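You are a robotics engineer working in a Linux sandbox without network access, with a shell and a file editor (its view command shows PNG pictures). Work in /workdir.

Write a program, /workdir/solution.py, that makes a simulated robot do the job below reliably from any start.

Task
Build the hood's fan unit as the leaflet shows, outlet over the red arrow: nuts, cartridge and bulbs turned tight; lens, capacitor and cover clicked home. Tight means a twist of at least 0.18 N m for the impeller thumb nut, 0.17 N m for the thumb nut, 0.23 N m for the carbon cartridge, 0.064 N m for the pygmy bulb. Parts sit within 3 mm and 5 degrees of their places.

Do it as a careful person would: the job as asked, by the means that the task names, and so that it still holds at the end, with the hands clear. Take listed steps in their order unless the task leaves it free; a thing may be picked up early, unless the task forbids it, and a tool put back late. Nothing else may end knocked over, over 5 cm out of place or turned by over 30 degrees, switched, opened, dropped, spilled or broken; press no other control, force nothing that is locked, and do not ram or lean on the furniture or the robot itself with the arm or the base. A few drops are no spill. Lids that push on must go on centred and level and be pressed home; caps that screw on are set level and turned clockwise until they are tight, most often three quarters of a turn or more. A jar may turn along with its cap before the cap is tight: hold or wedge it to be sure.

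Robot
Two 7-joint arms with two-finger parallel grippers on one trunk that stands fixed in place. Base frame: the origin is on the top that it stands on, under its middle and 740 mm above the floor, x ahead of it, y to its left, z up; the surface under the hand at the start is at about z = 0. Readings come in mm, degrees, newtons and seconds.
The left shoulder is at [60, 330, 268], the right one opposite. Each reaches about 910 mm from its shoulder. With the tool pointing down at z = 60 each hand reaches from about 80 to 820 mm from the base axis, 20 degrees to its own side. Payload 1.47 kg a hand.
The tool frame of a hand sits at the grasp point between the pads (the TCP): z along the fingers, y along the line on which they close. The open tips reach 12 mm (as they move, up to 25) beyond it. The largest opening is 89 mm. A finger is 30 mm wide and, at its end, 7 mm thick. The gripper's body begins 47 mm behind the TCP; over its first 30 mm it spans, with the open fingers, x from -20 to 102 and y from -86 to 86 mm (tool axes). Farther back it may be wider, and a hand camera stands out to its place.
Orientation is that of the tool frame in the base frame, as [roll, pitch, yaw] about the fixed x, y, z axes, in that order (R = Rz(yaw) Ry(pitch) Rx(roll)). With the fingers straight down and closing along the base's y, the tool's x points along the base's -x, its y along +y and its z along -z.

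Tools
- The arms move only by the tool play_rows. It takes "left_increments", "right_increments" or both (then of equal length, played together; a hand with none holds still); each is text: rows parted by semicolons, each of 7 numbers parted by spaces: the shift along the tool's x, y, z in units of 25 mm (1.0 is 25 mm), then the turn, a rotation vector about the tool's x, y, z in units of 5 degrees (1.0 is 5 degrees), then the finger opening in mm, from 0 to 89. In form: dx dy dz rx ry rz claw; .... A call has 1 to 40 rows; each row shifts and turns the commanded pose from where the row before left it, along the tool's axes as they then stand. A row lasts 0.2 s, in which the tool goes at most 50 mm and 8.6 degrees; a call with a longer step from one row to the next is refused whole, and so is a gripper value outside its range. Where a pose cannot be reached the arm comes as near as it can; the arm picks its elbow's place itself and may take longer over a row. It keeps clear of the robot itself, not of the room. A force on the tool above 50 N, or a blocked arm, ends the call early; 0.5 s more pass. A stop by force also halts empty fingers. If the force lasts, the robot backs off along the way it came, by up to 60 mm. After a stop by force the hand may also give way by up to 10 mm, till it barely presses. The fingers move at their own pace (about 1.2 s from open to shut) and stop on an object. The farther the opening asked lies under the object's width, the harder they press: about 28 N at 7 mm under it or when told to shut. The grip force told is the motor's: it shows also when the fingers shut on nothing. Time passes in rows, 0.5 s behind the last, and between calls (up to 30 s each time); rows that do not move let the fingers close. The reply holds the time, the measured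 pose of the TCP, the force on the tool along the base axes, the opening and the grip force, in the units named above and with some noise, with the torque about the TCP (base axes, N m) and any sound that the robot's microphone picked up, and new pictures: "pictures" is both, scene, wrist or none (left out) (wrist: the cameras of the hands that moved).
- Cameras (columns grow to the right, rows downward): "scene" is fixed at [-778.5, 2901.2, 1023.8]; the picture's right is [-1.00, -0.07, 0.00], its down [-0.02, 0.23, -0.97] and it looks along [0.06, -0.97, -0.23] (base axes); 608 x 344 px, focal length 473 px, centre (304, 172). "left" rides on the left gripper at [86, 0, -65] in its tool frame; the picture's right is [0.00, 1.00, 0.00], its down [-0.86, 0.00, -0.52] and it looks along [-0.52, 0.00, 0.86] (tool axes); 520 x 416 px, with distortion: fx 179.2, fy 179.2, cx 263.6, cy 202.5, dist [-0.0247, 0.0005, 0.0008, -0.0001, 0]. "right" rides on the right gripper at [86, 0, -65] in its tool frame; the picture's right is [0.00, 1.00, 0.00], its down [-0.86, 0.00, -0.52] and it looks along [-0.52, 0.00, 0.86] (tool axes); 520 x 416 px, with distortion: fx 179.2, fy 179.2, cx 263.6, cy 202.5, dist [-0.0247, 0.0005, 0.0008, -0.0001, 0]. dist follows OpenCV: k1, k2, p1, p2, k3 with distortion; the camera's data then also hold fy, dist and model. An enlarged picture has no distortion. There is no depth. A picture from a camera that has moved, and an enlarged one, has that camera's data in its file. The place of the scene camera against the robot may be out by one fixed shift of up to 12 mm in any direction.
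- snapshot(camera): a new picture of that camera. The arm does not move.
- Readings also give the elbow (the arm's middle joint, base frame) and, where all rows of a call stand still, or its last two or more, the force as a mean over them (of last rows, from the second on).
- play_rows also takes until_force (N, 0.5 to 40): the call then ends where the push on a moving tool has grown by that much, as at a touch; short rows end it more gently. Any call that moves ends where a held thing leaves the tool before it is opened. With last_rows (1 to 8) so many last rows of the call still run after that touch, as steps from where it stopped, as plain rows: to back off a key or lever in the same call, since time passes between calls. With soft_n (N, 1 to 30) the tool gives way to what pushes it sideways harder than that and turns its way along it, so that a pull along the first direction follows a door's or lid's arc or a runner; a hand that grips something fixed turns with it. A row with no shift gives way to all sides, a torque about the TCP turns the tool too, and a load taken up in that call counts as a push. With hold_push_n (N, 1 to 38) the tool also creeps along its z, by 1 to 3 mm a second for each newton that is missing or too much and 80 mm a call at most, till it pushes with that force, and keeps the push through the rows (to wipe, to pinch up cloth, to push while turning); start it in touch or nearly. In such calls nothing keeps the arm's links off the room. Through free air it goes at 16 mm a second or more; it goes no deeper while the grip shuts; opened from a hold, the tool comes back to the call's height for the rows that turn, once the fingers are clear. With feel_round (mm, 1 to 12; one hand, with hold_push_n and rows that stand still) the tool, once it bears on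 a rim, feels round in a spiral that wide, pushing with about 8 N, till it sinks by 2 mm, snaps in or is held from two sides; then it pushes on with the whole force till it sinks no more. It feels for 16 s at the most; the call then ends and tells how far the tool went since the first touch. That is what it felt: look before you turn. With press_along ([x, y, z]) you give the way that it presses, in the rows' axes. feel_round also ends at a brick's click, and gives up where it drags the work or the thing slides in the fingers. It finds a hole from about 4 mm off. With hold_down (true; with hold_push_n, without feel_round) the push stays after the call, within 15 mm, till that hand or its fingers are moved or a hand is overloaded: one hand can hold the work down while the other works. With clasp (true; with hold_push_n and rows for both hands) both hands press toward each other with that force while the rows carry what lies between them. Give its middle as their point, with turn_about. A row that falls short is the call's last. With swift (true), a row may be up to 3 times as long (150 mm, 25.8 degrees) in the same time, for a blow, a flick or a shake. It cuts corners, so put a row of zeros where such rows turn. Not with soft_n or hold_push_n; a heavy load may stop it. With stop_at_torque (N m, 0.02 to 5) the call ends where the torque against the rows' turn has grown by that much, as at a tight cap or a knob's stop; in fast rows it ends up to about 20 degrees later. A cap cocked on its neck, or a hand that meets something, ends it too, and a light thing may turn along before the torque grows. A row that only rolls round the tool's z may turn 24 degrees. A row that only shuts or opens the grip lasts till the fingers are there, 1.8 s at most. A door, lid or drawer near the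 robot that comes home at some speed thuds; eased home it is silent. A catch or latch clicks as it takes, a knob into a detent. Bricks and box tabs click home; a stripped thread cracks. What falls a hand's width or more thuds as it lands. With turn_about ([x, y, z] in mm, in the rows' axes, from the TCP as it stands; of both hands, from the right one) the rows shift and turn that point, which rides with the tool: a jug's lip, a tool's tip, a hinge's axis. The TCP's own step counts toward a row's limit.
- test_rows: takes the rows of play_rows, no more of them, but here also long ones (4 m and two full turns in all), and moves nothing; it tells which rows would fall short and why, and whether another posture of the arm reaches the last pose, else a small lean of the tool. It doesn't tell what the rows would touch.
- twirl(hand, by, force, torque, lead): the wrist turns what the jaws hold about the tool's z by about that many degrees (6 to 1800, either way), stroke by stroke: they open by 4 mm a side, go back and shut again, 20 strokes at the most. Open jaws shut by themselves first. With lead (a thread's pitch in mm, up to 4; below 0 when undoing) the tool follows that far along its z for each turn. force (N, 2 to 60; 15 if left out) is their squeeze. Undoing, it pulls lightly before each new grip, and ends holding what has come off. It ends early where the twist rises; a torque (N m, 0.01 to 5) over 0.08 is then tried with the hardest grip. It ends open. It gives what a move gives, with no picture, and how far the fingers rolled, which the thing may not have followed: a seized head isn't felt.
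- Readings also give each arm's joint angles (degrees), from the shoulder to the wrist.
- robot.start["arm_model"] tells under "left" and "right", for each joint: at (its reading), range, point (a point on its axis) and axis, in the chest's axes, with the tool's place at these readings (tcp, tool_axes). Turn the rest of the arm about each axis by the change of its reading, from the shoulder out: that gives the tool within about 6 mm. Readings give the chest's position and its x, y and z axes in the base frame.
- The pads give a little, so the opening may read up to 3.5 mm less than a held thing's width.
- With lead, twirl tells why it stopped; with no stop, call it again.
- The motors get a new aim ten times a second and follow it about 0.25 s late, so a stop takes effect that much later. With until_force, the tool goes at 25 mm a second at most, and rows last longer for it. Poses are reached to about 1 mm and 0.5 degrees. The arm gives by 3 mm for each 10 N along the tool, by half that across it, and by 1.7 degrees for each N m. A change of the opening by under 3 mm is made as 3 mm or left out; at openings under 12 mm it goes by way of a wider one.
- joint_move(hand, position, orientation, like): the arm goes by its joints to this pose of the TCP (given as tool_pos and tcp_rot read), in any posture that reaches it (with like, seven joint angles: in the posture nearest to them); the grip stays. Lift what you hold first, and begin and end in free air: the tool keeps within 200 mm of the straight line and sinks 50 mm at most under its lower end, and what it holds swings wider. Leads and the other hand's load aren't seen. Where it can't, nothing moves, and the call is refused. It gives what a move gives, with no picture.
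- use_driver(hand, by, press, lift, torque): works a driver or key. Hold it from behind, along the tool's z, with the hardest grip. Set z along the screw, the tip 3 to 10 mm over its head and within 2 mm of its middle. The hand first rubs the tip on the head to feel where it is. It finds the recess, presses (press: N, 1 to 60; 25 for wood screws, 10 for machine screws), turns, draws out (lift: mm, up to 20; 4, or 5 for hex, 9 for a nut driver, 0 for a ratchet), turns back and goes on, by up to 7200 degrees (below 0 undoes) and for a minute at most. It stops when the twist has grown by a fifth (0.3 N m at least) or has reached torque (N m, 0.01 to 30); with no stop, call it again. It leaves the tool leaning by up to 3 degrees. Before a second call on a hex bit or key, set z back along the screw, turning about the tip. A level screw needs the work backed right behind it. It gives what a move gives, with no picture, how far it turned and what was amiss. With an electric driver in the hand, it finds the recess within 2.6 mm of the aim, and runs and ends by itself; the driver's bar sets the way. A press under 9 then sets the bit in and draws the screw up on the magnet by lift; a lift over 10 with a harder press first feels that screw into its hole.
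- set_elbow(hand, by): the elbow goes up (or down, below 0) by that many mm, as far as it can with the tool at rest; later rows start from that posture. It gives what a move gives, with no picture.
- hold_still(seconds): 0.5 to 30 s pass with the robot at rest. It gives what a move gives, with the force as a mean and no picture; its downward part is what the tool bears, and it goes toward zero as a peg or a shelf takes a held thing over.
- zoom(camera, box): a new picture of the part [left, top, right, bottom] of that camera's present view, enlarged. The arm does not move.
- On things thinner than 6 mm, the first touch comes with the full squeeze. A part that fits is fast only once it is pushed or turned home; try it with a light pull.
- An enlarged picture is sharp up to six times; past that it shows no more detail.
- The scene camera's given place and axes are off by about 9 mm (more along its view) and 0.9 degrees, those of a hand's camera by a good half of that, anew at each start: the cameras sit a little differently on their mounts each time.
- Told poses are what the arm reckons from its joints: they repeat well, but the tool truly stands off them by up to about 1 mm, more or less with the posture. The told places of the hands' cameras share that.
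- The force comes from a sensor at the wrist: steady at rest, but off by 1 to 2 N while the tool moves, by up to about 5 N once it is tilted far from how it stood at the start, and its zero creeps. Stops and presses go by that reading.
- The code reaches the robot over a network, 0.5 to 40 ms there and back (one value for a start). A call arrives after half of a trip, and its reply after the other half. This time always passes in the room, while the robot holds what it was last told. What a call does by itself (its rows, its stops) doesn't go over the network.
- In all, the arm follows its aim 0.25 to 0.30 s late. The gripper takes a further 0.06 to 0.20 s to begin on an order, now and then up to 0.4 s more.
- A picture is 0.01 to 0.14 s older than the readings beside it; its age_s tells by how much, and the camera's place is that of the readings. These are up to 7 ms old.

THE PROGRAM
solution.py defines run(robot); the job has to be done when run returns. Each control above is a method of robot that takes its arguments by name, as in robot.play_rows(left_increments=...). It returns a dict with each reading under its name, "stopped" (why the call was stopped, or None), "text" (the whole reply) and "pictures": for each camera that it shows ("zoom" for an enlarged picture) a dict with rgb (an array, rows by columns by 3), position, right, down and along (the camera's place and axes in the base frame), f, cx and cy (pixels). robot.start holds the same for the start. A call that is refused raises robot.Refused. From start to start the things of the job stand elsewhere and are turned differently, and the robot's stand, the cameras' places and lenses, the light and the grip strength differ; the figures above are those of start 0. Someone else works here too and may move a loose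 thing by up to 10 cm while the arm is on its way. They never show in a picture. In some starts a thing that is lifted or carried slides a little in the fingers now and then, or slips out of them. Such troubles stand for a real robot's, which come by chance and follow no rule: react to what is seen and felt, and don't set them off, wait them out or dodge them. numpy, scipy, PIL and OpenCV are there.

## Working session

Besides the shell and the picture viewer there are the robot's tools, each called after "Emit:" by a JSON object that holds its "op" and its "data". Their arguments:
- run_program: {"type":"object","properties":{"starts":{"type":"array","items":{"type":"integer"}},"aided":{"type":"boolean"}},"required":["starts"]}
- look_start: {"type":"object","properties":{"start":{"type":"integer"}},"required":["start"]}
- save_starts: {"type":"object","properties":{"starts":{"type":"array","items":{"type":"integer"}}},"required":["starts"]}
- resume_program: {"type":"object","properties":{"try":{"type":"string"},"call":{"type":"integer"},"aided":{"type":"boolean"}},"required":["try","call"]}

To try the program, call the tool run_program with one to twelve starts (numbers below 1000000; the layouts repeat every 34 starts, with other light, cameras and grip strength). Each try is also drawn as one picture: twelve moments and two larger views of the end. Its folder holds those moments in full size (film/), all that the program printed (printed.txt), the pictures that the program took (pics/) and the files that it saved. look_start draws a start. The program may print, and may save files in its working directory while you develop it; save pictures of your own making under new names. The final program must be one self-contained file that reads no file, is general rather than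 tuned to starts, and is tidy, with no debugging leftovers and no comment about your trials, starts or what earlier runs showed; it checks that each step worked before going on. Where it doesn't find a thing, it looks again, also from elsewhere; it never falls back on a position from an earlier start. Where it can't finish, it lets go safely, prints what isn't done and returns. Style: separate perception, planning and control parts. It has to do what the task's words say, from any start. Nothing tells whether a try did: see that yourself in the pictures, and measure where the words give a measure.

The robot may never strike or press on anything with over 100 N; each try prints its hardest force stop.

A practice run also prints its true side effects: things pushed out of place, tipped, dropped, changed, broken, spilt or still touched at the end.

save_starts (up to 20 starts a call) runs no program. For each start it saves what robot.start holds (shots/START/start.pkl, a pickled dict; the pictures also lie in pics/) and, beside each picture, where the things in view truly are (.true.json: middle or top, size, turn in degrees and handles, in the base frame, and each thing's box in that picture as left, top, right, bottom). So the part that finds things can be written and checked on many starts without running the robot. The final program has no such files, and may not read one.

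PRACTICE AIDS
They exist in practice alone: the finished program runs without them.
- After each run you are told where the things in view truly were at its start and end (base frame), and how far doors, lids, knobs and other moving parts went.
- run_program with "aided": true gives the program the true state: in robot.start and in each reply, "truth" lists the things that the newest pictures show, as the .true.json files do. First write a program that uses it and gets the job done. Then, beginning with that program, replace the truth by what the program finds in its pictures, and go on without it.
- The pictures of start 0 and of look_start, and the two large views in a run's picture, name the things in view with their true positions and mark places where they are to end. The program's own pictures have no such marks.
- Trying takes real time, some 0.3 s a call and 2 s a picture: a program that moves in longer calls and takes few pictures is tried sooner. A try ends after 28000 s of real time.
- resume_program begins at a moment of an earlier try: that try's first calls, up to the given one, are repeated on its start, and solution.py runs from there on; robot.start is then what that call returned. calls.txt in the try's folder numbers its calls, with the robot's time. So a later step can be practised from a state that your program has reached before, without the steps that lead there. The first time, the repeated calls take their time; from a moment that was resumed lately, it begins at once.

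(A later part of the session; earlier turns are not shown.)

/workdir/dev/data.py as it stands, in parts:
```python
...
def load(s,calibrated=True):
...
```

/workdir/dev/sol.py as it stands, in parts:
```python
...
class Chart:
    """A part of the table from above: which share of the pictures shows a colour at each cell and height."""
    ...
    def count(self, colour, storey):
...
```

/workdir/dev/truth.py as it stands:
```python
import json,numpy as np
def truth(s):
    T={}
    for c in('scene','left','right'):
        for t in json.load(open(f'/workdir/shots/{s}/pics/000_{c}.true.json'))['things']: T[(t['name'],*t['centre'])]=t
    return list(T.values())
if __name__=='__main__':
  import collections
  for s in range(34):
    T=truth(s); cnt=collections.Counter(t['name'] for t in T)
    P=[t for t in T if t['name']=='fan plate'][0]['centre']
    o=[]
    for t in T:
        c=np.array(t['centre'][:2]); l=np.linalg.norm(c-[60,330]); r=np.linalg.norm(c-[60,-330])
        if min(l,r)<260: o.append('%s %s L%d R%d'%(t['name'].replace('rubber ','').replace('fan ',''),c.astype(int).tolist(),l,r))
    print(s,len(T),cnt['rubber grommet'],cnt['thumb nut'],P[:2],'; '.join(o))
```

```bash
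cd /workdir; cat src/d_kinematics.py src/e_planning.py
```

```text
# =============================================================================
# Planning: postures of an arm
# =============================================================================

def rotations(axis, angles):
    """Rotation matrices about one axis for an array of angles."""
    k = np.cross(np.eye(3), axis)
    a = np.radians(angles)[..., None, None]
    return np.eye(3) + np.sin(a) * k + (1 - np.cos(a)) * (k @ k)


def angle_about(axis, source, target):
    """The angle about `axis` that takes `source` nearest to `target`."""
    across = np.sum(source * target, -1) - (source @ axis) * (target @ axis)
    return np.degrees(np.arctan2(np.cross(source, target) @ axis, across))


def two_turns(first, second, source, target, branch):
    """The angles about two square axes, `second` applied first, that take `source` to `target`."""
    a, b = target @ first, source @ second
    rest = np.sum(source * source, -1) - a ** 2 - b ** 2
    between = (a[..., None] * first + b[..., None] * second
               + (branch * np.sqrt(np.maximum(rest, 0)))[..., None] * np.cross(first, second))
    return angle_about(first, between, target), angle_about(second, source, between), rest > -1e-9


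def rotate(matrices, vectors):
    return (matrices @ np.asarray(vectors)[..., None])[..., 0]


class Kinematics:
    """An arm with a ball shoulder, an elbow and a wrist whose last axis is set off."""

    def __init__(self, model, chest):
        self.at, self.limits = np.array(model["at"]), np.array(model["range"])
        self.points, self.axes = apply(chest, model["point"]), unit(np.array(model["axis"]) @ chest[:3, :3].T)
        self.tool = chest @ pose(model["tcp"], np.array(model["tool_axes"]).T)
        self.shoulder = self.points[1]
        self.wrist_turns = np.arange(self.limits[6, 0] + 5, self.limits[6, 1] - 4, 2.5)

    def joint_points(self, joints):
        """A point on each joint's axis, and last the tool's pose."""
        frame, points = pose(), []
        for point, axis, angle in zip(self.points, self.axes, joints - self.at):
            points.append(apply(frame, point))
            frame = frame @ pose(point) @ turn(axis, angle) @ pose(-point)
        return np.array(points), frame @ self.tool

    def links(self, joints):
        """Points along the middle of the upper arm, with the bulge at its shoulder, and of the forearm."""
        def chain(*knots):
            return np.concatenate([np.linspace(a, b, int(np.linalg.norm(b - a) / 30) + 2) for a, b in zip(knots, knots[1:])])

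        points, tool = self.joint_points(joints)
        bulge = rotations(self.axes[0], joints[0] - self.at[0]) @ self.axes[1] * np.sign(self.axes[0, 2])
        upper = chain(points[1], points[1] + 75 * bulge, (points[1] + points[2]) / 2 + 60 * bulge, points[2], points[1])
        return upper, chain(points[3], points[4], apply(tool, [0, 0, -235]))

    def postures(self, tools):
        """The easiest joint angles for each pose of the tool, and their cost (infinite out of reach)."""
        a, at, shoulder, elbow, wrist = self.axes, self.at, self.shoulder, self.points[3], self.points[4]
        motion = (np.asarray(tools) @ inverse(self.tool))[:, None, None]
        last = rotations(a[6], at[6] - self.wrist_turns)[:, None]
        hand = motion[..., :3, :3] @ last
        centre = rotate(motion[..., :3, :3], self.points[6] + last @ (wrist - self.points[6])) + motion[..., :3, 3]

        upper, fore = shoulder - elbow, wrist - elbow
        radii = np.linalg.norm(np.cross([upper, fore], a[3]), axis=1)
        span = np.sum((centre - shoulder) ** 2, -1) - ((fore - upper) @ a[3]) ** 2
        cosine = (radii @ radii - span) / (2 * radii.prod())
        folded = angle_about(a[3], fore, upper)
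        bend = folded - np.sign(folded) * np.degrees(np.arccos(np.clip(cosine, -1, 1)))
        forearm = rotations(a[3], bend)

        from_hand = rotate(np.swapaxes(hand, -1, -2), shoulder - centre)
        from_forearm = rotate(np.swapaxes(forearm, -1, -2), upper) - fore
        roll, nod, met = two_turns(a[4], a[5], from_hand, from_forearm, np.array([-1.0, 1.0]))
        upper_arm = hand @ np.swapaxes(forearm @ rotations(a[4], roll) @ rotations(a[5], nod), -1, -2)

        options = []
        for branch in (-1.0, 1.0):
            swing, lift, _ = two_turns(a[0], a[1], a[2], upper_arm @ a[2], branch)
            rest = np.swapaxes(rotations(a[0], swing) @ rotations(a[1], lift), -1, -2) @ upper_arm
            spin = angle_about(a[2], a[3], rest @ a[3])
            changes = np.broadcast_arrays(swing, lift, spin, bend, roll, nod, (self.wrist_turns - at[6])[:, None])
            options.append(np.stack(changes, -1))
        middle = self.limits.mean(1)
        joints = middle + wrap(np.stack(options, -2) + at - middle)

        margin = np.minimum(joints - self.limits[:, 0], self.limits[:, 1] - joints)
        reached = (met & (np.abs(cosine) < 0.995))[..., None] & (margin > 4).all(-1)
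        elbow_lean = np.abs(upper_arm @ a[3])[..., 2:]
        cost = (np.sum(np.maximum(1 - margin / 25, 0) ** 2, -1) * 4 + 6 * elbow_lean ** 2
                + (joints[..., 2] / 120) ** 2 + (joints[..., 4] / 100) ** 2
                + 40 * np.maximum(-cosine - 0.85, 0)[..., None])
        cost = np.where(reached, cost, np.inf).reshape(len(tools), -1)
        best = np.arange(len(tools)), cost.argmin(1)
        return joints.reshape(len(tools), -1, 7)[best], cost[best]


# =============================================================================
# Planning: grasps, regrasps and routes
# =============================================================================

HANDS = ("left", "right")
LINK_RADIUS = 55.0
SAFE_HEIGHT = 290.0      # of the TCP, over everything
PASSING_HEIGHT = 45.0    # of whatever is carried, over the table
SURVEY_HEIGHT = 450.0    # of the camera
SURVEY = {"right": (-640, -400, -160), "left": (800, 560, 320, 80)}   # the camera's y at each stop
SLACK = 9.0              # by how much the fingers open to go round a screwed part
REGRASP_COST = 9.0
EASY_COST = 8.0
SIDE = {"left": 1, "right": -1}
COLUMN = Part("arm base", Shape([Round(64, 0, 16), Round(58, 16, 320)]))
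MAST = Part("camera mast", Shape([Round(50, 0, 72), Block((155, 56), 72, 114, (-40, 0)), Round(26, 114, 700, (-50, 0))]))


def downward(yaw, lean=0.0):
    """The tool pointing down with its camera toward `yaw`, leaning back from it by `lean`."""
    return turn(Z, yaw) @ turn(Y, -lean) @ turn(X, 180)


@lru_cache(maxsize=None)
def hand_outline(opening):
    """The hand's corners, and points on its surface about a centimetre apart."""
    shape = hand_shape(opening)[0]
    return np.concatenate([solid.corners for solid in shape.solids]), thinned(shape.surface, 10)


def thinned(points, step):
    return points[np.unique(np.round(points / step), axis=0, return_index=True)[1]]


class Room:
    """What stands on the table, as points, for questions of clearance."""

    def __init__(self, points):
        self.points, self.tree = points, cKDTree(points)

    def hand_gap(self, tool, opening):
        """The least distance from the hand to anything that rises above its lowest corner."""
        shape = hand_shape(opening)[0]
        lowest = apply(tool, hand_outline(opening)[0])[:, 2].min()
        if lowest < 1.0:
            return 0.0
        local = apply(inverse(tool), self.points[self.points[:, 2] > lowest - 1.0])
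        local = local[(local > shape.low - 15).all(1) & (local < shape.high + 15).all(1)]
        return min(shape.distance(local).min(), 15.0) if len(local) else 15.0

    def gap(self, points, most):
        return min(self.tree.query(points, distance_upper_bound=most)[0].min(), points[:, 2].min(), most)


@dataclass
class Hold:
    """One way to hold a part at one place."""
    hand: str
    grasp: Grasp
    frame: np.ndarray   # the part, spun to where the grasp suits
    cost: float

    @property
    def tool(self):
        return self.frame @ self.grasp.frame


@dataclass
class Sweep:
    """A hand over a screwed part, and the rolls about its own z between which it is free."""
    hand: str
    tool: np.ndarray
    first: float
    last: float
    cost: float

    def roll(self, tool):
        return heading((inverse(self.tool) @ tool)[:2, 0])


def parking(hand):
    """Where a hand waits, with the bulge of its shoulder turned away from the work."""
    return shift(-200, SIDE[hand] * 700, 340) @ downward(SIDE[hand] * 125)


def viewpoint(hand, x, y, z=SURVEY_HEIGHT):
    """The tool's pose that has the camera at this place, looking down and a little toward the middle."""
    tool = downward(SIDE[hand] * 90, 12)
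    return shift(*(np.array([x, y, z]) - apply(tool, CAMERA[:3, 3]))) @ tool


class Planner:
    def __init__(self, kinematics):
        self.kinematics = kinematics
        self.fixtures = [Thing(MAST, pose()), *(Thing(COLUMN, shift(*arm.shoulder[:2])) for arm in kinematics.values())]
        self.idle = {}   # the arm that waits while each hand works
        for hand, other in zip(HANDS, HANDS[::-1]):
            arm = kinematics[other]
            self.idle[hand] = cKDTree(np.concatenate(arm.links(arm.postures([parking(other)])[0][0])))

    def self_gap(self, hand, joints, tool):
        """How far the forearm and the hand keep from the rest of the robot."""
        upper, fore = self.kinematics[hand].links(joints)
        gripper = apply(tool, hand_outline(FULL_OPENING)[1][::4])
        return min(self.idle[hand].query(fore)[0].min() - LINK_RADIUS, self.idle[hand].query(gripper)[0].min(),
                   cKDTree(upper).query(gripper)[0].min()) - LINK_RADIUS

    def spare_room(self, hand, joints, tool, room):
        """How far the arm keeps from the room and from the robot itself."""
        fore = self.kinematics[hand].links(joints)[1]
        return min(room.gap(fore[3:], LINK_RADIUS + 30) - LINK_RADIUS + 8, self.self_gap(hand, joints, tool), 30)

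    def posture_costs(self, hand, tools, room, rise=0.0):
        """What it costs the arm to stand at each pose, and `rise` above it."""
        arm = self.kinematics[hand]
        costs = np.full(len(tools), np.inf)
        near = np.flatnonzero([np.linalg.norm(apply(t, [0, 0, -247]) - arm.shoulder) < 725 for t in tools])
        if len(near):
            tools = np.asarray(tools)[near]
            joints, cost = arm.postures(tools)
            if rise:
                cost = np.maximum(cost, arm.postures(shift(z=rise) @ tools)[1])
            for i in np.flatnonzero(np.isfinite(cost)):
                spare = self.spare_room(hand, joints[i], tools[i], room)
                costs[near[i]] = cost[i] + (8 * (1 - spare / 30) ** 2 if spare > 6 else np.inf)
        return costs

    @staticmethod
    def crowding(room, tool, opening):
        gap = room.hand_gap(tool, opening)
        if gap > 1.5:
            gap = min(gap, room.hand_gap(shift(z=25) @ tool, opening))
        return 12 * (1 - gap / 15) ** 3 if gap > 1.5 else np.inf

    def holds(self, part, frame, room, rise=40.0, grasps=None, hands=HANDS):
        """The best hold for each hand and grasp on a part at this place."""
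        best = {}
        for grasp in grasps or part.grasps:
            frames = [frame @ spin for spin in part.symmetry]
            frames = [f for f in frames if abs((f @ grasp.frame)[2, 1]) < 0.12 and (f @ grasp.frame)[2, 2] < -0.3]
            crowded = np.array([self.crowding(room, f @ grasp.frame, grasp.opening) for f in frames])
            frames, crowded = [f for f, c in zip(frames, crowded) if c < np.inf], crowded[crowded < np.inf]
            for hand in hands if frames else ():
                costs = grasp.cost + crowded + self.posture_costs(hand, [f @ grasp.frame for f in frames], room, rise)
                if costs.min() < np.inf:
                    best[hand, grasp] = Hold(hand, grasp, frames[costs.argmin()], costs.min())
        return best

    def stopovers(self, part, room, spots):
        """The holds at each of the places where a part could be set down on its way."""
        found = []
        for spot, rest in itertools.product(spots, part.rests):
            round_part = len(part.symmetry) == len(ROUND) and rest[2, 2] > 0.9
            for yaw in range(0, 1 if round_part else 360, 45):
                frame = shift(*spot) @ turn(Z, yaw) @ rest
                if room.gap(apply(frame, part.shape.surface[::5]) + 12 * Z, 12) >= 11.5:
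                    found.append(self.holds(part, frame, room))
        return found

    def transfer(self, thing, goal, rise, room, spots):
        """The next pick and place toward the goal: two holds, and whether the second is at the goal."""
        picks, goals = self.holds(thing.part, thing.frame, room), self.holds(thing.part, goal, room, rise)
        onward = {key: (hold.cost, hold) for key, hold in goals.items()}

        def cheapest(holds):
            return min([(hold.cost + onward[key][0], i, key) for i, (key, hold) in enumerate(holds.items())
                        if key in onward], default=(np.inf, 0, None))

        if picks and goals and cheapest(picks)[0] > REGRASP_COST + EASY_COST:
            stopovers = self.stopovers(thing.part, room, spots)
            for _ in range(3):
                for holds in stopovers:
                    rest = cheapest(holds)[0] + REGRASP_COST
                    for key, hold in holds.items():
                        if rest + hold.cost < onward.get(key, (np.inf,))[0]:
                            onward[key] = rest + hold.cost, hold
        key = cheapest(picks)[2]
        return key and (picks[key], onward[key][1], onward[key][1] is goals.get(key))

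    def wrist_centred(self, hand, tool):
        """The pose rolled about its own z until the wrist is in the middle of its range."""
        arm = self.kinematics[hand]
        tools = [tool @ turn(Z, roll) for roll in range(0, 360, 30)]
        joints, costs = arm.postures(tools)
        best = np.argmin(costs + np.abs(joints[:, 6]) / 100)
        return tools[best] @ turn(Z, -joints[best, 6] * np.sign(arm.axes[6] @ arm.tool[:3, 2]))

    def calibration_views(self, hand, plate, room):
        """Poses over the plate that differ by a roll alone."""
        options = []
        for x, y in itertools.product((-110, 0, 110), (-90, 0, 90)):
            middle = self.wrist_centred(hand, pose(apply(plate.frame, [x, y, 155])) @ downward(0))
            views = [middle @ turn(Z, roll) for roll in (-120, -40, 40, 120)]
            costs = np.minimum(self.posture_costs(hand, views, room, 100), 99)
            options.append((costs.mean() + np.hypot(x, y) / 100, [v for v, c in zip(views, costs) if c < 99]))
        return min(options, key=lambda option: option[0])[1]

    def sweeps(self, part, frame, room):
        """For each hand, the widest swing through which it can turn a part from above."""
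        grasp, rolls, found = part.grasps[0], np.arange(-150, 151, 10), []
        for hand in HANDS:
            middle = self.wrist_centred(hand, frame @ grasp.frame)
            tools = [middle @ turn(Z, roll) for roll in rolls]
            costs = self.posture_costs(hand, tools, room, 40)
            clear = [cost < 2 * EASY_COST and room.hand_gap(tool, grasp.width + SLACK) > 3 for tool, cost in zip(tools, costs)]
            runs = [[i for i, _ in run] for free, run in itertools.groupby(enumerate(clear), lambda pair: pair[1]) if free]
            if runs:
                run = max(runs, key=len)
                found.append(Sweep(hand, middle, rolls[run[0]], rolls[run[-1]], np.mean(costs[run]) + 60 / len(run)))
        return sorted(found, key=lambda sweep: sweep.cost)

    def clear_above(self, hand, tool):
        """A pose over `tool` that is high enough to pass everything, drawn away from the other arm as needed."""
        arm = self.kinematics[hand]
        middle = np.array([400, SIDE[hand] * 200])
        for share in np.arange(0, 1.01, 0.1):
            aside = share * (middle - tool[:2, 3])
            above = [shift(*aside, z) @ tool for z in np.arange(max(SAFE_HEIGHT - tool[2, 3], 0), -1, -30)[:4]]
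            joints, costs = arm.postures(above)
            best = np.argmax(costs < costs.min() + 3)
            if costs[best] < EASY_COST and self.self_gap(hand, joints[best], above[best]) > 45:
                return above[best]
        return shift(*middle, SAFE_HEIGHT) @ downward(heading(tool[:2, 1]) + 90)

    def route(self, hand, start, joints, end, body, room):
        """Tool poses from `start` to `end`, as low as `body` (points in the tool frame) can pass."""
        arm = self.kinematics[hand]
        if np.linalg.norm(rotation_vector(inverse(start) @ end)) + np.linalg.norm(start[:2, 3] - end[:2, 3]) < 5:
            return [end]
        steps = np.linspace(joints, arm.postures([end])[0][0], 16)
        headings = np.unwrap([heading(arm.joint_points(q)[1][:2, 1]) for q in steps], period=360)
        swept = headings[-1] - headings[0]
        yaw = swept + wrap(heading(end[:2, 1]) - heading(start[:2, 1]) - swept)
        lean = rotation_vector(inverse(turn(Z, yaw) @ start) @ end)

        ends = np.array([start[:2, 3], end[:2, 3]]) - arm.shoulder[:2]
        count = max(np.linalg.norm(ends[1] - ends[0]) / 15, abs(yaw) / 6, np.linalg.norm(lean) / 6)
        shares = np.linspace(0, 1, int(count) + 2)
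        track = ends[0] + shares[:, None] * (ends[1] - ends[0])
        first, last = np.minimum(np.linalg.norm(ends, axis=1), 330)
        least = np.interp(shares, (0, 0.25, 0.75, 1), (first, max(first, last), max(first, last), last))
        track = arm.shoulder[:2] + unit(track) * np.maximum(np.linalg.norm(track, axis=1), least)[:, None]
        level = [shift(*at) @ turn(Z, s * yaw) @ pose(rotation=start[:3, :3]) @ twist(np.r_[0, 0, 0, s * lean])
                 for at, s in zip(track, shares)]
        lowest = PASSING_HEIGHT - min(apply(tool, body)[:, 2].min() for tool in level)
        for height in max(min(start[2, 3], end[2, 3]), lowest) + np.arange(0, 280, 20):
            path = [shift(z=height) @ tool for tool in level]
            if all(room.gap(apply(tool, body), 16) >= (16 if 0.1 < s < 0.9 else 9) for tool, s in zip(path, shares)):
                return path + [end]
        return None
```

```bash
cd /workdir; cat src/f_control.py src/h_job.py
```

```text
# =============================================================================
# Control: one arm, its gripper and its camera
# =============================================================================

class Trouble(Exception):
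    """A step did not go as it should."""


class Link:
    """The robot, with its latest readings."""

    def __init__(self, robot):
        self.robot, self.readings = robot, robot.start

    def call(self, tool, **arguments):
        try:
            reply = getattr(self.robot, tool)(**arguments)
        except self.robot.Refused as refusal:
            raise Trouble(f"{tool} was refused: {refusal}") from None
        if "left_tool_pos" in reply:
            self.readings = reply
        return reply


ROW_SHIFT, ROW_TURN, MOST_ROWS = 25.0, 5.0, 40


class Arm:
    def __init__(self, link, hand):
        self.link, self.hand = link, hand
        start = link.readings
        chest = pose(start["chest position"], np.array(start["chest axes"]).T)
        self.kinematics = Kinematics(start["arm_model"][hand], chest)
        lens = start["pictures"][hand]
        self.focal, self.centre = lens["f"], np.array([lens["cx"], lens["cy"]])
        self.size = np.array(np.shape(lens["rgb"])[1::-1])
        self.eye = Eye()
        self.aim = self.tool        # the commanded pose
        self.grip = FULL_OPENING    # the commanded opening

    def reading(self, name):
        return np.array(self.link.readings[f"{self.hand}_{name}"], float)

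    @property
    def tool(self):
        return pose(self.reading("tool_pos"), Rotation.from_euler("xyz", self.reading("tcp_rot"), True).as_matrix())

    @property
    def joints(self):
        return self.reading("joint angles")

    @property
    def width(self):
        return float(self.reading("width"))

    def rows(self, path, step, turn_step):
        """Rows along a path of poses, each at most `step` mm and `turn_step` degrees long."""
        knots = [self.aim, *path]
        turns = [rotation_vector(inverse(a) @ b) for a, b in zip(knots, knots[1:])]
        places = np.array([knot[:3, 3] for knot in knots])
        lengths = np.maximum(np.linalg.norm(np.diff(places, axis=0), axis=1) / step,
                             np.linalg.norm(turns, axis=1) / turn_step)
        marks = np.r_[0, np.cumsum(lengths + 1e-6)]
        rows, before = [], self.aim
        for mark in np.linspace(0, marks[-1], int(marks[-1] - 1e-3) + 2)[1:]:
            i = min(np.searchsorted(marks, mark) - 1, len(turns) - 1)
            share = (mark - marks[i]) / (marks[i + 1] - marks[i])
            after = pose(places[i] + share * (places[i + 1] - places[i]),
                         (knots[i] @ twist(np.r_[0, 0, 0, share * turns[i]]))[:3, :3])
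            change, before = inverse(before) @ after, after
            rows.append(np.r_[change[:3, 3] / ROW_SHIFT, rotation_vector(change) / ROW_TURN])
        return rows

    def increments(self, rows):
        text = ";".join(" ".join(f"{value:.6f}" for value in (*row, self.grip)) for row in rows)
        return {f"{self.hand}_increments": text}

    def play(self, rows, **options):
        """Play rows; returns the last reply."""
        for first in range(0, len(rows), MOST_ROWS):
            batch = rows[first:first + MOST_ROWS]
            reply = self.link.call("play_rows", **self.increments(batch), **options)
            for row in batch:
                self.aim = self.aim @ twist(np.r_[row[:3] * ROW_SHIFT, row[3:] * ROW_TURN])
            if reply["stopped"] or "out of reach" in reply["text"] or "hold_push_n" in options:
                self.aim = self.tool
                break
        return reply

    def move(self, *path, step=42.0, turn_step=8.0, still=1, **options):
        return self.play(self.rows(path, step, turn_step) + [np.zeros(6)] * still, **options)

    def go(self, *path, **options):
        """A move through free air, which has to arrive."""
        reply = self.move(*path, **options)
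        if reply["stopped"] or np.linalg.norm(self.tool[:3, 3] - path[-1][:3, 3]) > 6:
            raise Trouble(f"the {self.hand} arm did not get through: {reply['stopped'] or 'out of reach'}")

    def reaches(self, *path):
        rows = self.rows(path, 42.0, 8.0)
        stretch = 1 + len(rows) // MOST_ROWS
        reply = self.link.call("test_rows", **self.increments(self.rows(path, 42.0 * stretch, 8.0 * stretch)))
        return "short by" not in reply["text"]

    def jump(self, tool):
        """Go by the joints, into the easiest posture. Returns whether there was a way."""
        joints = self.kinematics.postures([tool])[0][0]
        angles = Rotation.from_matrix(tool[:3, :3]).as_euler("xyz", degrees=True)
        try:
            reply = self.link.call("joint_move", hand=self.hand, position=tool[:3, 3].tolist(),
                                   orientation=angles.tolist(), like=joints.tolist())
        except Trouble:
            return False
        self.aim = tool
        if reply["stopped"]:
            self.aim = self.tool
            raise Trouble(f"the {self.hand} arm was stopped: {reply['stopped']}")
        return True

    def settle(self, tool):
        """Come to a pose as closely as the arm's steps allow."""
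        self.go(tool, step=20.0)
        for _ in range(2):
            error = tool[:3, 3] - self.tool[:3, 3]
            if np.abs(error[:2]).max() < 0.62 and abs(error[2]) < 0.9:
                break
            self.go(pose(np.where(np.abs(error) > 0.55, error, 0)) @ self.aim)
        self.aim = tool

        self.grip = float(np.clip(opening, 0, FULL_OPENING))
        return self.play([np.zeros(6)] * 2)

    def roll(self, angle, advance=0.0, rate=23.5, **options):
        """Turn about the tool's z, going along it by `advance` half way."""
        count = int(abs(angle) / rate) + 1
        rows = [np.r_[0, 0, 0, 0, 0, angle / count / ROW_TURN]] * count
        if advance:
            rows.insert(count // 2, np.r_[0, 0, advance / ROW_SHIFT, 0, 0, 0])
        return self.play(rows, **options)

    def picture(self, box, blinds=()):
        reply = self.link.call("zoom", camera=self.hand, box=[float(value) for value in box])
        hand = Thing(Part("hand", hand_shape(round(self.width))[1]), self.tool)
        return Picture(reply["pictures"]["zoom"], self.eye, [hand, *blinds])

    def look_at(self, points, border=10.0, blinds=()):
        """An enlarged picture that takes in these points, and `border` mm around them."""
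        local = apply(inverse(self.tool @ CAMERA @ self.eye.mount), points)
        depth = np.maximum(local[:, 2:], 30)
        slant = local[:, :2] / depth
        low = np.maximum(self.centre + self.focal * (slant - border / depth).min(0), 0)
        high = np.minimum(self.centre + self.focal * (slant + border / depth).max(0), self.size)
        half = self.size / 2 * np.clip(((high - low) / self.size).max(), 1 / 6, 1)
        middle = np.clip((low + high) / 2, half, self.size - half)
        return self.picture([*(middle - half), *(middle + half)], blinds)

    def tiles(self):
        """Four enlarged pictures of all that the camera sees ahead of the hand."""
        step = 0.32 * self.size
        corners = [np.array([self.centre[0] + i * step[0], j * step[1]]) for i in (-1, 0) for j in (0, 1)]
        return [self.picture([*corner, *(corner + step)]) for corner in corners]


# =============================================================================
# The job
# =============================================================================

LOOK_HEIGHT = 85.0


def log(*a):
    pass


class Job:
    def __init__(self, robot):
        self.link = Link(robot)
        self.arms = {hand: Arm(self.link, hand) for hand in HANDS}
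        self.planner = Planner({hand: arm.kinematics for hand, arm in self.arms.items()})
        self.plate, self.loose, self.mounted = None, [], {}
        self.parked = set()

    # ---- the world

    def assembly(self):
        return [self.plate, *(Thing(seat.part, self.plate.frame @ frame) for seat, frame in self.mounted.items())]

    def things(self, *without):
        return [thing for thing in (*self.assembly(), *self.loose, *self.planner.fixtures) if thing not in without]

    def room(self, *without):
        return Room(np.concatenate([thing.surface() for thing in self.things(*without)]))

    def spots(self, room):
        grid = np.stack(np.meshgrid(np.arange(150, 480, 20.0), np.arange(-600, 700, 20.0)), -1).reshape(-1, 2)
        free = cKDTree(room.points[:, :2]).query(grid)[0]
        score = np.minimum(free, 130) - 0.05 * np.abs(grid[:, 0] - 380)
        return [grid[np.argmax(np.where((grid[:, 1] >= low) & (grid[:, 1] < high), score, -99))]
                for low, high in ((-300, 0), (0, 300), (300, 600))]

    # ---- getting about

    def glide(self, arm, tool, load=None):
        """Go by rows, in the present posture. Returns whether there was a way."""
        body = hand_outline(round(arm.grip))[1]
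        if load:
            body = np.r_[body, apply(inverse(arm.tool), thinned(load.surface(), 10))]
        path = self.planner.route(arm.hand, arm.aim, arm.joints, tool, body, self.room(load))
        if path is None or not arm.reaches(*path):
            log("no glide", path is None)
            return False
        arm.go(*path, step=35 if load else 45)
        return True

    def rise(self, arm, load=None):
        above = self.planner.clear_above(arm.hand, arm.aim)
        if np.linalg.norm(above[:3, 3] - arm.aim[:3, 3]) > 20 and not self.glide(arm, above, load):
            arm.move(shift(z=above[2, 3] - arm.aim[2, 3]) @ arm.aim, above)

    def swing(self, arm, tool):
        """Go by the joints from one high pose to another."""
        side = SIDE[arm.hand]
        if not (arm.jump(tool) or any(arm.jump(shift(x, side * y, 340) @ downward(side * 45)) and arm.jump(tool)
                                      for x, y in ((330, 560), (400, 200)))):
            raise Trouble(f"the {arm.hand} arm found no way")

    def park(self, arm):
        if arm.hand not in self.parked:
            self.rise(arm)
            self.swing(arm, parking(arm.hand))
            self.parked.add(arm.hand)

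    def use(self, hand):
        for other in self.arms.values():
            if other.hand != hand:
                self.park(other)
        self.parked.discard(hand)
        return self.arms[hand]

    def travel(self, arm, tool, load=None):
        """Take the hand over everything to a pose."""
        held = load and inverse(arm.tool) @ load.frame
        self.rise(arm, load)
        self.swing(arm, self.planner.clear_above(arm.hand, tool))
        if load:
            load.frame = arm.tool @ held
        if not self.glide(arm, tool, load):
            raise Trouble(f"the {arm.hand} arm found no way down")

    # ---- seeing

    def survey(self):
        """Pictures of the whole table."""
        pictures = []
        for hand, stops in SURVEY.items():
            arm = self.use(hand)
            self.rise(arm)
            self.swing(arm, viewpoint(hand, 340, stops[0]))
            for y in stops:
                arm.go(viewpoint(hand, 340, y))
                pictures += arm.tiles()
        return pictures

    def calibrate(self, arm):
        """Find how the camera sits on its mount, from views of the plate."""
        views = self.planner.calibration_views(arm.hand, self.plate, self.room())
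        log("views", arm.hand, len(views), views[0][:3, 3])
        self.travel(arm, shift(z=110) @ views[0])
        pictures = [arm.look_at(self.plate.surface(), 10)]
        for view in views:
            if self.glide(arm, view):
                pictures += arm.tiles()
        self.calibration = pictures
        fit = fit_edges(pictures, [self.plate], self.plate.frame, [5, 5, 0.5, 0.1, 0.1, 1.5], (10, 10, 8, 8, *COARSE),
                        mount_freedom=np.array([5, 5, 5, 0.6, 0.6, 0.6]))
        arm.mount = fit.mount
        self.plate.frame = fit.motion @ self.plate.frame
        log("mount", arm.hand, fit.mount[:3, 3], rotation_vector(fit.mount), "plate", self.plate.frame[:3, 3], heading(self.plate.frame[:2, 0]), fit.support)

    def relook(self, arm, thing, doubt, spreads):
        picture = arm.look_at(thing.surface(), 2 * doubt + 6)
        round_part = len(thing.part.symmetry) == len(ROUND) and thing.frame[2, 2] > 0.9
        fit = fit_edges([picture], [thing], pose(thing.middle), doubt * (LEVEL + YAW * (not round_part)), spreads, self.things(thing))
        log("relook", thing.part.name, apply(fit.motion, thing.middle) - thing.middle, rotation_vector(fit.motion), fit.support, fit.points)
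        thing.frame = fit.motion @ thing.frame
        return fit

    def pick(self, arm, thing, hold):
        thing.frame = hold.frame
        arm.grip = hold.grasp.opening
        self.travel(arm, shift(z=LOOK_HEIGHT) @ hold.tool)
        if self.relook(arm, thing, 5, COARSE).support < 0.4:
            raise Trouble("not there")
        tool = thing.frame @ hold.grasp.frame
        tips = apply(tool, [0, 0, finger_reach(hold.grasp.width)])[2]
        arm.settle(shift(z=min(thing.surface()[:, 2].max() - tips + 10, 50)) @ tool)
        reply = arm.move(shift(z=tool[2, 3] - arm.tool[2, 3]) @ arm.aim, step=5, until_force=6)
        log("down", reply["stopped"], arm.tool[:3, 3] - tool[:3, 3])
        arm.set_grip(hold.grasp.width - (4 if thing.part is GROMMET else 9))
        log("gripped", arm.width, arm.reading("grasp_force"), arm.reading("ft_force"))
        self.relook(arm, thing, 1.5, (2, 1.5, *FINE))
        held = inverse(arm.tool) @ thing.frame
        arm.go(shift(z=30) @ arm.aim, step=12, still=2)
        log("lifted", arm.width, arm.reading("ft_force"), arm.reading("ft_torque"))
        return held

    def carry(self, arm, thing, held, tool):
        thing.frame = arm.tool @ held
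        if not self.glide(arm, tool, thing):
            self.travel(arm, tool, thing)
        log("posture", arm.joints, arm.kinematics.postures([tool])[0][0])

    def in_hand(self, arm, thing, held):
        thing.frame = arm.tool @ held
        picture = arm.look_at(thing.surface(), 12)
        fit = fit_edges([picture], [thing], arm.tool, [0.5, 0.3, 1.5, 0.7, 2.5, 0.7], (3, 2.5, 2, 1.5, *FINE), self.things(thing))
        change = inverse(arm.tool) @ fit.motion @ arm.tool
        log("in hand", change[:3, 3], rotation_vector(change), fit.support, fit.points)
        thing.frame = fit.motion @ thing.frame
        return inverse(arm.tool) @ thing.frame, picture

    def set_down(self, arm, thing, held, hold):
        self.carry(arm, thing, held, shift(z=15) @ hold.frame @ inverse(held))
        held, _ = self.in_hand(arm, thing, held)
        tool = hold.frame @ inverse(held)
        arm.go(shift(z=6) @ tool)
        reply = arm.move(shift(z=-4) @ tool, step=2, until_force=3)
        log("set down", reply["stopped"], arm.tool[2, 3] - tool[2, 3], arm.reading("ft_force"))
        thing.frame = hold.frame
        arm.set_grip(hold.grasp.opening)
        arm.go(shift(z=60) @ arm.aim, step=20)

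    def insert(self, arm, thing, held, hold, seat):
        spin = inverse(self.plate.frame @ seat.frame) @ hold.frame
        self.carry(arm, thing, held, shift(z=seat.entry + 12) @ hold.frame @ inverse(held))
        held, close = self.in_hand(arm, thing, held)
        wide = arm.look_at(self.plate.surface(), 0)
        fit = fit_edges([close, wide], self.assembly(), self.plate.frame, [1.5, 1.5, 0.5, 0, 0, 0.3], (2, 1.5, *FINE), [thing])
        log("plate", apply(fit.motion, hold.frame[:3, 3]) - hold.frame[:3, 3], rotation_vector(fit.motion), fit.support, fit.points)
        self.plate.frame = fit.motion @ self.plate.frame
        goal = self.plate.frame @ seat.frame @ spin
        tool = goal @ inverse(held)
        arm.settle(shift(z=seat.entry + 4) @ tool)
        log("aligned", arm.tool[:3, 3] - tool[:3, 3], rotation_vector(arm.tool @ inverse(tool)), arm.reading("ft_force"))
        for force in (4, 8):
            reply = arm.move(shift(z=tool[2, 3] - 3 - arm.tool[2, 3]) @ arm.aim, step=2.5, until_force=force, still=0)
            log("pushed", force, reply["stopped"], arm.tool[:3, 3] - tool[:3, 3], arm.reading("ft_force"), arm.reading("ft_torque"))
            if arm.tool[2, 3] - tool[2, 3] < 1.5:
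                break
        held, _ = self.in_hand(arm, thing, held)
        log("part above seat", (inverse(goal) @ thing.frame)[:3, 3])
        return tool

    def bring(self, seat):
        for _ in range(6):
            goal = self.plate.frame @ seat.frame
            thing = min((t for t in self.loose if t.part is seat.part), key=lambda t: np.linalg.norm(t.middle - goal[:3, 3]))
            room = self.room(thing)
            pick, place, final = self.planner.transfer(thing, goal, seat.entry + 15, room, self.spots(room))
            log("==", seat.name, pick.hand, seat.part.grasps.index(pick.grasp), round(pick.cost, 1), round(place.cost, 1), final, "t", self.link.readings["clock"])
            arm = self.use(pick.hand)
            held = self.pick(arm, thing, pick)
            if final:
                tool = self.insert(arm, thing, held, place, seat)
                return arm, thing, place, tool
            self.set_down(arm, thing, held, place)
```

```bash
cd /workdir; for f in dev/data.py dev/t_det.py dev/t_sum.py dev/dbg.py dev/devtruth.py dev/build.py dev/ed.py dev/pr.sh; do echo "#### $f"; cat $f; done; ls dev runs
```

```text
#### dev/data.py
import pickle,glob
from devtruth import *
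import truth as TT
FIX=[Thing(MAST,pose()),Thing(COLUMN,shift(60,330)),Thing(COLUMN,shift(60,-330))]
def unpack(d,eye):
    R=d['told'][:3,:3]
    data=dict(rgb=cv2.imdecode(d['png'],1),right=R[:,0],down=R[:,1],along=R[:,2],position=d['told'][:3,3],f=d['f'],cx=d['c'][0]+.5,cy=d['c'][1]+.5)
    return Picture(data,eye,[Thing(Part('hand',hand_shape(89)[1]),d['tool']),*FIX])
def load(s,calibrated=True):
    D=pickle.load(open(glob.glob(f'/workdir/runs/02[5-7]_start{s+34}/survey.pkl')[0],'rb'))
    eyes={h:Eye(D['mount'][h] if calibrated else pose()) for h in HANDS}
    pics=[unpack(d,eyes[d['hand']]) for d in D['pics']]
    for e in eyes.values(): e.learn_wood([p for p in pics if p.eye is e])
    T={}
    for t in TT.truth(s)+[t for _,_,L in D['truth'] for t in L]:
        if not any(k[0]==t['name'] and np.abs(np.array(k[1:])-t['centre']).max()<3 for k in T): T[(t['name'],*t['centre'])]=t
    return pics,list(T.values()),D
#### dev/t_det.py
from data import *
import sys,time
np.set_printoptions(precision=1,suppress=True,linewidth=200)
ORDER=[(PLATE,1),(LEAFLET,1),(HOUSING,1),(GUARD,1),(CARTRIDGE,1),(IMPELLER,1),(MOTOR,1),(LENS,1),(COVER,1),(CAPACITOR,1),(HOLDER,1),(BULB,2),(IMPELLER_NUT,1),(THUMB_NUT,2),(GROMMET,3)]
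RES=[]
for s in map(int,sys.argv[1:]):
    pics,T,D=load(s); true=[t for t in map(thing,T) if t]
    t0=time.time(); chart=Chart(pics,(-20,-800),(720,1000)); known=list(FIX)
    for part,n in ORDER:
        t1=time.time(); F=sightings(chart,part,known,n,{BULB:[1],CAPACITOR:[1],LENS:[0,1]}.get(part)); out=[]
        for m,th,sc,fit in F[:n+2]:
            c=[t for t in true if t.part is part]
            e=''
            if c:
                t=min(c,key=lambda t:np.linalg.norm(t.middle-th.middle)); d=min(np.linalg.norm(apply(t.frame@sy,part.shape.middle)-th.middle) for sy in part.symmetry)
                a=angle_between(t.frame[:3,2],th.frame[:3,2]) if part.symmetry is ROUND else min(np.linalg.norm(rotation_vector(inverse(t.frame@sy)@th.frame)) for sy in part.symmetry)
                if d<15: e='OK %.0fmm %.0fdeg'%(d,a)
            out.append('%.2f(%.2f*%.2f) %s'%(m,sc,fit.support,e or th.middle.astype(int)))
        RES.append((s,part.name,n,[(m,sc,fit.support,th.frame,o) for (m,th,sc,fit),o in zip(F,out)],len([t for t in true if t.part is part])))
        known+=[f[1] for f in F[:n]]
        print(s,'%-12s'%part.name,'%.1fs'%(time.time()-t1),' | '.join(out))
    print(time.time()-t0)
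pickle.dump(RES,open('/tmp/det%s.pkl'%sys.argv[1],'wb'))
#### dev/t_sum.py
import pickle,numpy as np,re
R=pickle.load(open('/tmp/det0.pkl','rb'))+pickle.load(open('/tmp/det17.pkl','rb'))
for name in dict.fromkeys(r[1] for r in R):
    good=[];bad=[];err=[];notes=[]
    for s,nm,n,F,nt in R:
        if nm!=name: continue
        good+=[f[0] for f in F[:n]]; bad+=[f[0] for f in F[n:n+1]]
        if len(F)<n or sum('OK' in f[4] for f in F[:n])<nt: notes.append((s,[f[4] for f in F]))
        err+=[tuple(map(int,re.search(r'OK (\d+)mm (\d+)',f[4]).groups())) for f in F[:n] if 'OK' in f[4]]
    e=np.array(err)
    print(name,'chosen',np.sort(good)[:5].round(2),'next',np.sort(bad)[-4:].round(2),'err mm',np.sort(e[:,0])[-4:],'deg',np.sort(np.minimum(e[:,1],180-e[:,1]))[-4:],'flips',(e[:,1]>90).sum())
    for n in notes: print('    ',n)
#### dev/dbg.py
import sol, pickle, os
from devtruth import *
np.set_printoptions(precision=2,suppress=True,linewidth=200)
N=[0]; CALLS=[0]
def log(*a):
    print('[%d]'%CALLS[0],*[round(float(x),2) if isinstance(x,(float,np.floating)) else x for x in a],flush=True)
sol.log=log
_fit=sol.fit_edges
def draw(p,things,others,motion):
    im=(255*(p.rgb[...,::-1]/255.)**0.7).astype(np.uint8).copy()
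    pts,_=sol.visible_edges(p,[Thing(t.part,motion@t.frame) for t in things],others)
    for u,v in p.project(pts)[0]: im[int(v+.5),int(u+.5)]=(0,255,0)
    return im[::-1,::-1]
def fit(pictures,things,pivot,freedom,spreads=FINE,others=(),**k):
    f=_fit(pictures,things,pivot,freedom,spreads,others,**k)
    if SAVE[0]:
        for p in pictures:
            N[0]+=1; cv2.imwrite('f%03d_c%d_%s.jpg'%(N[0],CALLS[0],things[0].part.name.replace(' ','')),draw(p,things,others,f.motion),[1,92])
    return f
SAVE=[True]
sol.fit_edges=fit
_call=sol.Link.call
TRUTH={}
def call(self,tool,**k):
    CALLS[0]+=1
    r=_call(self,tool,**k)
    if r.get('truth'): self.truth=r['truth']
    return r
sol.Link.call=call
def extra(r): return [x for x in r['text'].split('\n') if not x.startswith(('left_','right_','chest','clock','truth'))]
def from_truth(job,items):
    for t in items:
        th=thing(t)
        if th is None: continue
        if th.part is PLATE:
            if job.plate is None: job.plate=th
            continue
        if job.plate is not None and np.abs(apply(inverse(job.plate.frame),th.middle)[:2]/[150,125]).max()<1: continue
        old=[o for o in job.loose if o.part is th.part and np.linalg.norm(o.middle-th.middle)<12]
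        if not old: job.loose.append(th)
def _ids():
    d={'P'+k:v for k,v in vars(sol).items() if isinstance(v,sol.Part)}
    d.update({'S'+s.name:s for s in sol.STEPS})
    for k,p in list(d.items()):
        if isinstance(p,sol.Part): d.update({k+'g%d'%i:g for i,g in enumerate(p.grasps)})
    return d
def save(job,*more):
    ids={id(v):k for k,v in _ids().items()}; ids[id(job.link.robot)]='robot'
    class P(pickle.Pickler):
        def persistent_id(self,o): return ids.get(id(o))
    r=job.link.readings; job.link.readings={k:v for k,v in r.items() if k!='pictures'}
    P(open('state_%d.pkl'%CALLS[0],'wb')).dump((job,*more)); job.link.readings=r
def restore(robot,run,call):
    import glob
    ids=_ids(); ids['robot']=robot
    class U(pickle.Unpickler):
        def persistent_load(self,k): return ids[k]
    CALLS[0]=call
    return U(open(glob.glob('/workdir/runs/%03d_*/state_%d.pkl'%(run,call))[0],'rb')).load()
def show(arm,tag,r=None):
    log(tag,'t',arm.link.readings['clock'],arm.tool[:3,3],'yaw',heading(arm.tool[:2,0]),'F',arm.reading('ft_force'),'T',arm.link.readings[arm.hand+'_ft_torque'],'w',arm.width,arm.reading('grasp_force'),'j7',arm.joints[6],*(extra(r) if r else []))
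def snap(arm,points,border,name):
    p=arm.look_at(points,border); cv2.imwrite('s_c%d_%s.jpg'%(CALLS[0],name),(255*(p.rgb[::-1,::-1,::-1]/255.)**0.7).astype(np.uint8)); return p
def fresh(robot,call=0):
    if 'left' not in robot.start['pictures']: robot.start['pictures']=pickle.load(open('/workdir/shots/0/start.pkl','rb'))['pictures']
    CALLS[0]=call
    return sol.Job(robot)
#### dev/devtruth.py
from sol import *
NAMES={'fan plate':PLATE,'rubber grommet':GROMMET,'fan motor':MOTOR,'impeller':IMPELLER,'impeller thumb nut':IMPELLER_NUT,'fan housing':HOUSING,'fan guard':GUARD,'thumb nut':THUMB_NUT,'carbon cartridge':CARTRIDGE,'pygmy bulb':BULB,'lamp lens':LENS,'capacitor':CAPACITOR,'terminal cover':COVER,'bulb holder':HOLDER,'leaflet':LEAFLET}
def thing(t):
    p=NAMES.get(t['name'])
    if p is None: return None
    R=turn(Z,t['yaw'])
    mid=np.array([0,0,t['size'][2]/2.])
    if p is MOTOR: mid[1]=9
    if p is HOUSING: mid[:2]=1,6.3
    if t['tilt']>45:
        if p in (BULB,LENS): R=R@turn(Y,-90)
        else: R=R@turn(Y,90)
    F=pose(t['centre'])@R@pose(-mid)
    return Thing(p,F)
#### dev/build.py
import glob,sys
s=''.join(open(f).read() for f in sorted(glob.glob('/workdir/src/?_*.py')))
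open('/workdir/dev/sol.py','w').write(s)
if 'final' in sys.argv: open('/workdir/solution.py','w').write(s)
#### dev/ed.py
class F:
    def __init__(s,p): s.p='/workdir/'+p; s.s=open(s.p).read()
    def __enter__(s): return s
    def __exit__(s,t,*a):
        if t is None: open(s.p,'w').write(s.s)
    def rep(s,a,b):
        assert s.s.count(a)==1,(s.s.count(a),a)
        s.s=s.s.replace(a,b)
    def cut(s,a,b,new):
        assert s.s.count(a)==1,(s.s.count(a),a)
        i=s.s.index(a); j=s.s.index(b,i) if b else len(s.s); s.s=s.s[:i]+new+s.s[j:]
#### dev/pr.sh
#!/bin/bash
sed -e 's/\(right\|left\) joints allow a turn about the tool.s z of: \[[^]]*\]//' -e 's/the commanded pose .*\(got\|one\)//' -e 's/(\(right\|left\) hand)//' -e 's/  */ /g' -e 's/the force on the tool changed by as much as was asked/FORCE/' /workdir/runs/$1/printed.txt | cut -c1-${2:-230}
dev:
__pycache__
build.py
cal0.pkl
cams.py
data.py
dbg.py
devtruth.py
ed.py
lib0.py
m2.py
m3.py
m_cal.py
m_parts.py
m_plate.py
met.py
mont.py
pr.sh
sh.py
sol.py
t_a.py
t_b.py
t_col.py
t_cov.py
t_det.py
t_kin.py
t_over.py
t_plan.py
t_probe.py
t_sum.py
tab.py
tab.txt
truth.py

runs:
002_start1
004_start0
005_start0
006_start0
006_start1
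007_start0
008_start0
009_start16
010_start16
011_start16
012_start16
013_start16
014_start16
015_start16
016_start16
017_start16
018_start16
019_start16
020_start16
021_start16
022_start16
023_start16
024_start16
025_start34
025_start35
025_start36
025_start37
025_start38
025_start39
025_start40
025_start41
025_start42
025_start43
025_start44
025_start45
026_start46
026_start47
026_start48
026_start49
026_start50
026_start51
026_start52
026_start53
026_start54
026_start55
026_start56
027_start57
027_start58
027_start59
027_start60
027_start61
027_start62
027_start63
027_start64
027_start65
027_start66
027_start67
```

```bash
cd /workdir/dev; python t_sum.py 2>&1 | cut -c1-220 | grep -v "^    " ; python t_sum.py | awk '/^plate/,/^leaflet/' | cut -c1-250; cat t_col.py | head -40
```

```text
plate chosen [0.05 0.06 0.08 0.09 0.1 ] next [0.13 0.14 0.14 0.14] err mm [2 2 3 3] deg [1 1 1 1] flips 0
leaflet chosen [0.05 0.06 0.08 0.08 0.08] next [0.11 0.12 0.12 0.16] err mm [2 2 3 4] deg [0 1 1 1] flips 2
housing chosen [0.2  0.5  0.51 0.52 0.54] next [0.23 0.24 0.25 0.27] err mm [3 3 4 5] deg [1 1 1 1] flips 0
guard chosen [0.05 0.05 0.06 0.07 0.07] next [0.1  0.1  0.11 0.11] err mm [2 2 2 3] deg [28 35 57 80] flips 0
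cartridge chosen [0.4  0.41 0.42 0.43 0.46] next [0.05 0.06 0.06 0.06] err mm [3 3 3 3] deg [2 3 5 8] flips 0
impeller chosen [0.3  0.34 0.37 0.4  0.41] next [0.22 0.22 0.22 0.29] err mm [3 3 3 4] deg [0 0 0 0] flips 0
motor chosen [0.12 0.23 0.24 0.24 0.26] next [0.14 0.15 0.17 0.19] err mm [3 3 3 3] deg [1 1 1 1] flips 0
lens chosen [0.08 0.11 0.12 0.13 0.14] next [0.2  0.21 0.22 0.24] err mm [3 4 4 4] deg [1 1 1 1] flips 13
cover chosen [0.38 0.48 0.51 0.52 0.53] next [0.43 0.45 0.46 0.56] err mm [2 3 4 4] deg [1 1 1 1] flips 0
capacitor chosen [0.38 0.39 0.4  0.43 0.44] next [] err mm [3 4 4 4] deg [1 2 2 3] flips 12
bulb holder chosen [0.06 0.09 0.3  0.35 0.38] next [0.16 0.16 0.17 0.19] err mm [2 2 3 4] deg [0 0 0 1] flips 0
bulb chosen [0.13 0.15 0.16 0.17 0.18] next [0.17 0.18 0.2  0.22] err mm [4 4 5 6] deg [ 6  7 11 90] flips 0
impeller nut chosen [0.49 0.55 0.58 0.59 0.6 ] next [0.07 0.08 0.08 0.09] err mm [3 3 4 6] deg [0 0 0 0] flips 0
thumb nut chosen [0.38 0.39 0.42 0.42 0.47] next [0.32 0.32 0.36 0.38] err mm [3 4 4 6] deg [0 0 0 0] flips 0
grommet chosen [0.07 0.1  0.44 0.48 0.5 ] next [0.13 0.14 0.15 0.16] err mm [ 4  5 10 11] deg [0 0 0 0] flips 0
plate chosen [0.05 0.06 0.08 0.09 0.1 ] next [0.13 0.14 0.14 0.14] err mm [2 2 3 3] deg [1 1 1 1] flips 0
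     (5, ['0.08(0.41*0.20) [364 340  62]', '0.06(0.44*0.14) [ 546 -326   61]', '0.05(0.41*0.13) [ 374 -658   61]'])
     (7, ['0.13(0.56*0.23) [ 370 -752   61]', '0.07(0.41*0.17) [ 530 -390   61]', '0.06(0.41*0.16) [ 508 -410   61]'])
     (10, ['0.10(0.48*0.20) [ 370 -655   61]', '0.06(0.39*0.15) [ 563 -320   61]', '0.05(0.34*0.14) [ 503 -331   61]'])
     (16, ['0.11(0.51*0.21) [ 369 -655   61]', '0.06(0.42*0.14) [ 395 -473   61]', '0.05(0.38*0.14) [ 442 -489   61]'])
     (26, ['0.09(0.39*0.22) [ 370 -255   62]', '0.05(0.44*0.12) [ 268 -217   62]', '0.05(0.36*0.15) [557  87  61]'])
     (27, ['0.05(0.43*0.12) [482  41  62]', '0.05(0.39*0.13) [405  43  61]', '0.04(0.39*0.11) [345 689  62]'])
     (28, ['0.11(0.50*0.22) [ 369 -745   62]', '0.06(0.38*0.17) [ 513 -414   61]', '0.06(0.46*0.13) [ 261 -714   61]'])
     (30, ['0.06(0.39*0.17) [ 375 -453   61]', '0.05(0.38*0.14) [303 496  61]', '0.03(0.33*0.10) [ 303 -237   61]'])
     (33, ['0.14(0.49*0.29) [ 370 -556   62]', '0.10(0.39*0.25) [448 388  62]', '0.08(0.36*0.21) [ 292 -231   62]'])
leaflet chosen [0.05 0.06 0.08 0.08 0.08] next [0.11 0.12 0.12 0.16] err mm [2 2 3 4] deg [0 1 1 1] flips 2
from data import *
np.set_printoptions(precision=2,suppress=True,linewidth=200)
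def feats(p):
    L=np.log(cv2.GaussianBlur(p.rgb.astype(np.float32),(0,0),1.2)+6)
    return np.stack([L[...,0]-L[...,1],L[...,1]-L[...,2],L.mean(-1)],-1)
def tops(th):
    S=th.surface(); c=np.round(S[:,:2]/3); o=np.argsort(-S[:,2]); i=np.unique(c[o],axis=0,return_index=True)[1]; P=S[o][i]
    back=inverse(th.frame); ok=np.all([th.part.shape.distance(apply(back,P+d-[0,0,2.5]))<0.8 for d in ([2,0,0],[-2,0,0],[0,2,0],[0,-2,0])],0)
    return P[ok]
R={}; W=[]
for s in range(34):
    pics,T,D=load(s); things=[t for t in map(thing,T) if t]
    plate=things[0]
    g=np.stack(np.meshgrid(np.arange(130,560,8.),np.arange(-500,560,8.)+plate.frame[1,3],[0]),-1).reshape(-1,3)
    g=g[cKDTree(np.concatenate([t.surface()[:,:2] for t in things])).query(g[:,:2])[0]>35]
    TP=[tops(t) for t in things]
    for h in HANDS:
        ps=[p for p in pics if p.hand==h]; F=[feats(p) for p in ps]; wood=[]
        for p,f in zip(ps,F):
            uv=p.project(g[p.shows(g)])[0].astype(int); wood.append(f[uv[:,1],uv[:,0]])
        allw=np.concatenate(wood)
        if len(allw)<300: continue
        w=np.median(allw,0); W.append(w)
        for p,f,wd in zip(ps,F,wood):
            if len(wd)<100: continue
            ref=np.r_[w[:2],np.median(wd[:,2])]
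            R.setdefault('wood',[]).append(wd[::5]-ref)
            R.setdefault('woodmed',[]).append(np.median(wd,0)[None]-ref)
            for t,P in zip(things,TP):
                P=P[np.random.permutation(len(P))[:60]]
                P=P[p.shows(P,[o for o in things if o is not t and np.linalg.norm(o.middle-t.middle)<200])]
                if len(P)>3:
                    uv=(p.project(P)[0]+.5).astype(int); R.setdefault(t.part.name,[]).append(f[uv[:,1],uv[:,0]]-ref)
print('wood abs',np.percentile(W,[0,10,50,90,100],axis=0).T)
R={k:np.concatenate(v) for k,v in R.items()}
for k,v in R.items(): print('%-13s'%k,*np.percentile(v,[2,15,50,85,98],axis=0).T)
pickle.dump(R,open('/tmp/col.pkl','wb'))
im=np.full((900,1800,3),255,np.uint8)
cols={'wood':(60,110,160),'grommet':(0,120,255),'impeller nut':(0,0,220),'thumb nut':(0,160,160),'cover':(0,230,230),'capacitor':(255,80,0),'housing':(0,0,0),'guard':(90,0,90),'cartridge':(120,60,0),'motor':(0,160,0),'impeller':(120,120,120),'bulb':(255,0,255),'lens':(255,200,120),'plate':(140,220,140),'bulb holder':(200,160,255)}
for k,c in cols.items():
```

```bash
cd /workdir/dev; cat > t_chart.py <<'E'
from data import *
import sys
COL={'wood':(60,110,160),'beige':(170,200,220),'pale':(255,255,255),'dark':(0,0,0),'blue':(255,80,0),'yellow':(0,230,230),'orange':(0,120,255),'red':(0,0,220)}
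def paint(chart,st):
    im=np.zeros((*chart.size,3)); tot=np.zeros(chart.size)
    for k,c in COL.items():
        w=chart.count(k,st)*(0.5 if k=='beige' else 1); im+=w[...,None]*c; tot+=w
    im+=np.clip(1-tot,0,1)[...,None]*[128,160,128]
    b=chart.border
    return np.clip(im/np.maximum(tot,1)[...,None],0,255).astype(np.uint8)[b-20:-b+20,b:-b][::-1,::-1]
if __name__=='__main__':
    rows=[]
    for s in map(int,sys.argv[2:]):
        pics,T,D=load(s); chart=Chart(pics,(-20,-800),(720,1000))
        rows.append(cv2.resize(paint(chart,int(sys.argv[1])),None,fx=1.7,fy=1.7))
    cv2.imwrite('../v/a.png',np.vstack(rows))
E
OMP_NUM_THREADS=1 python t_chart.py 2 5 7 26
```

```text
(no output)
```

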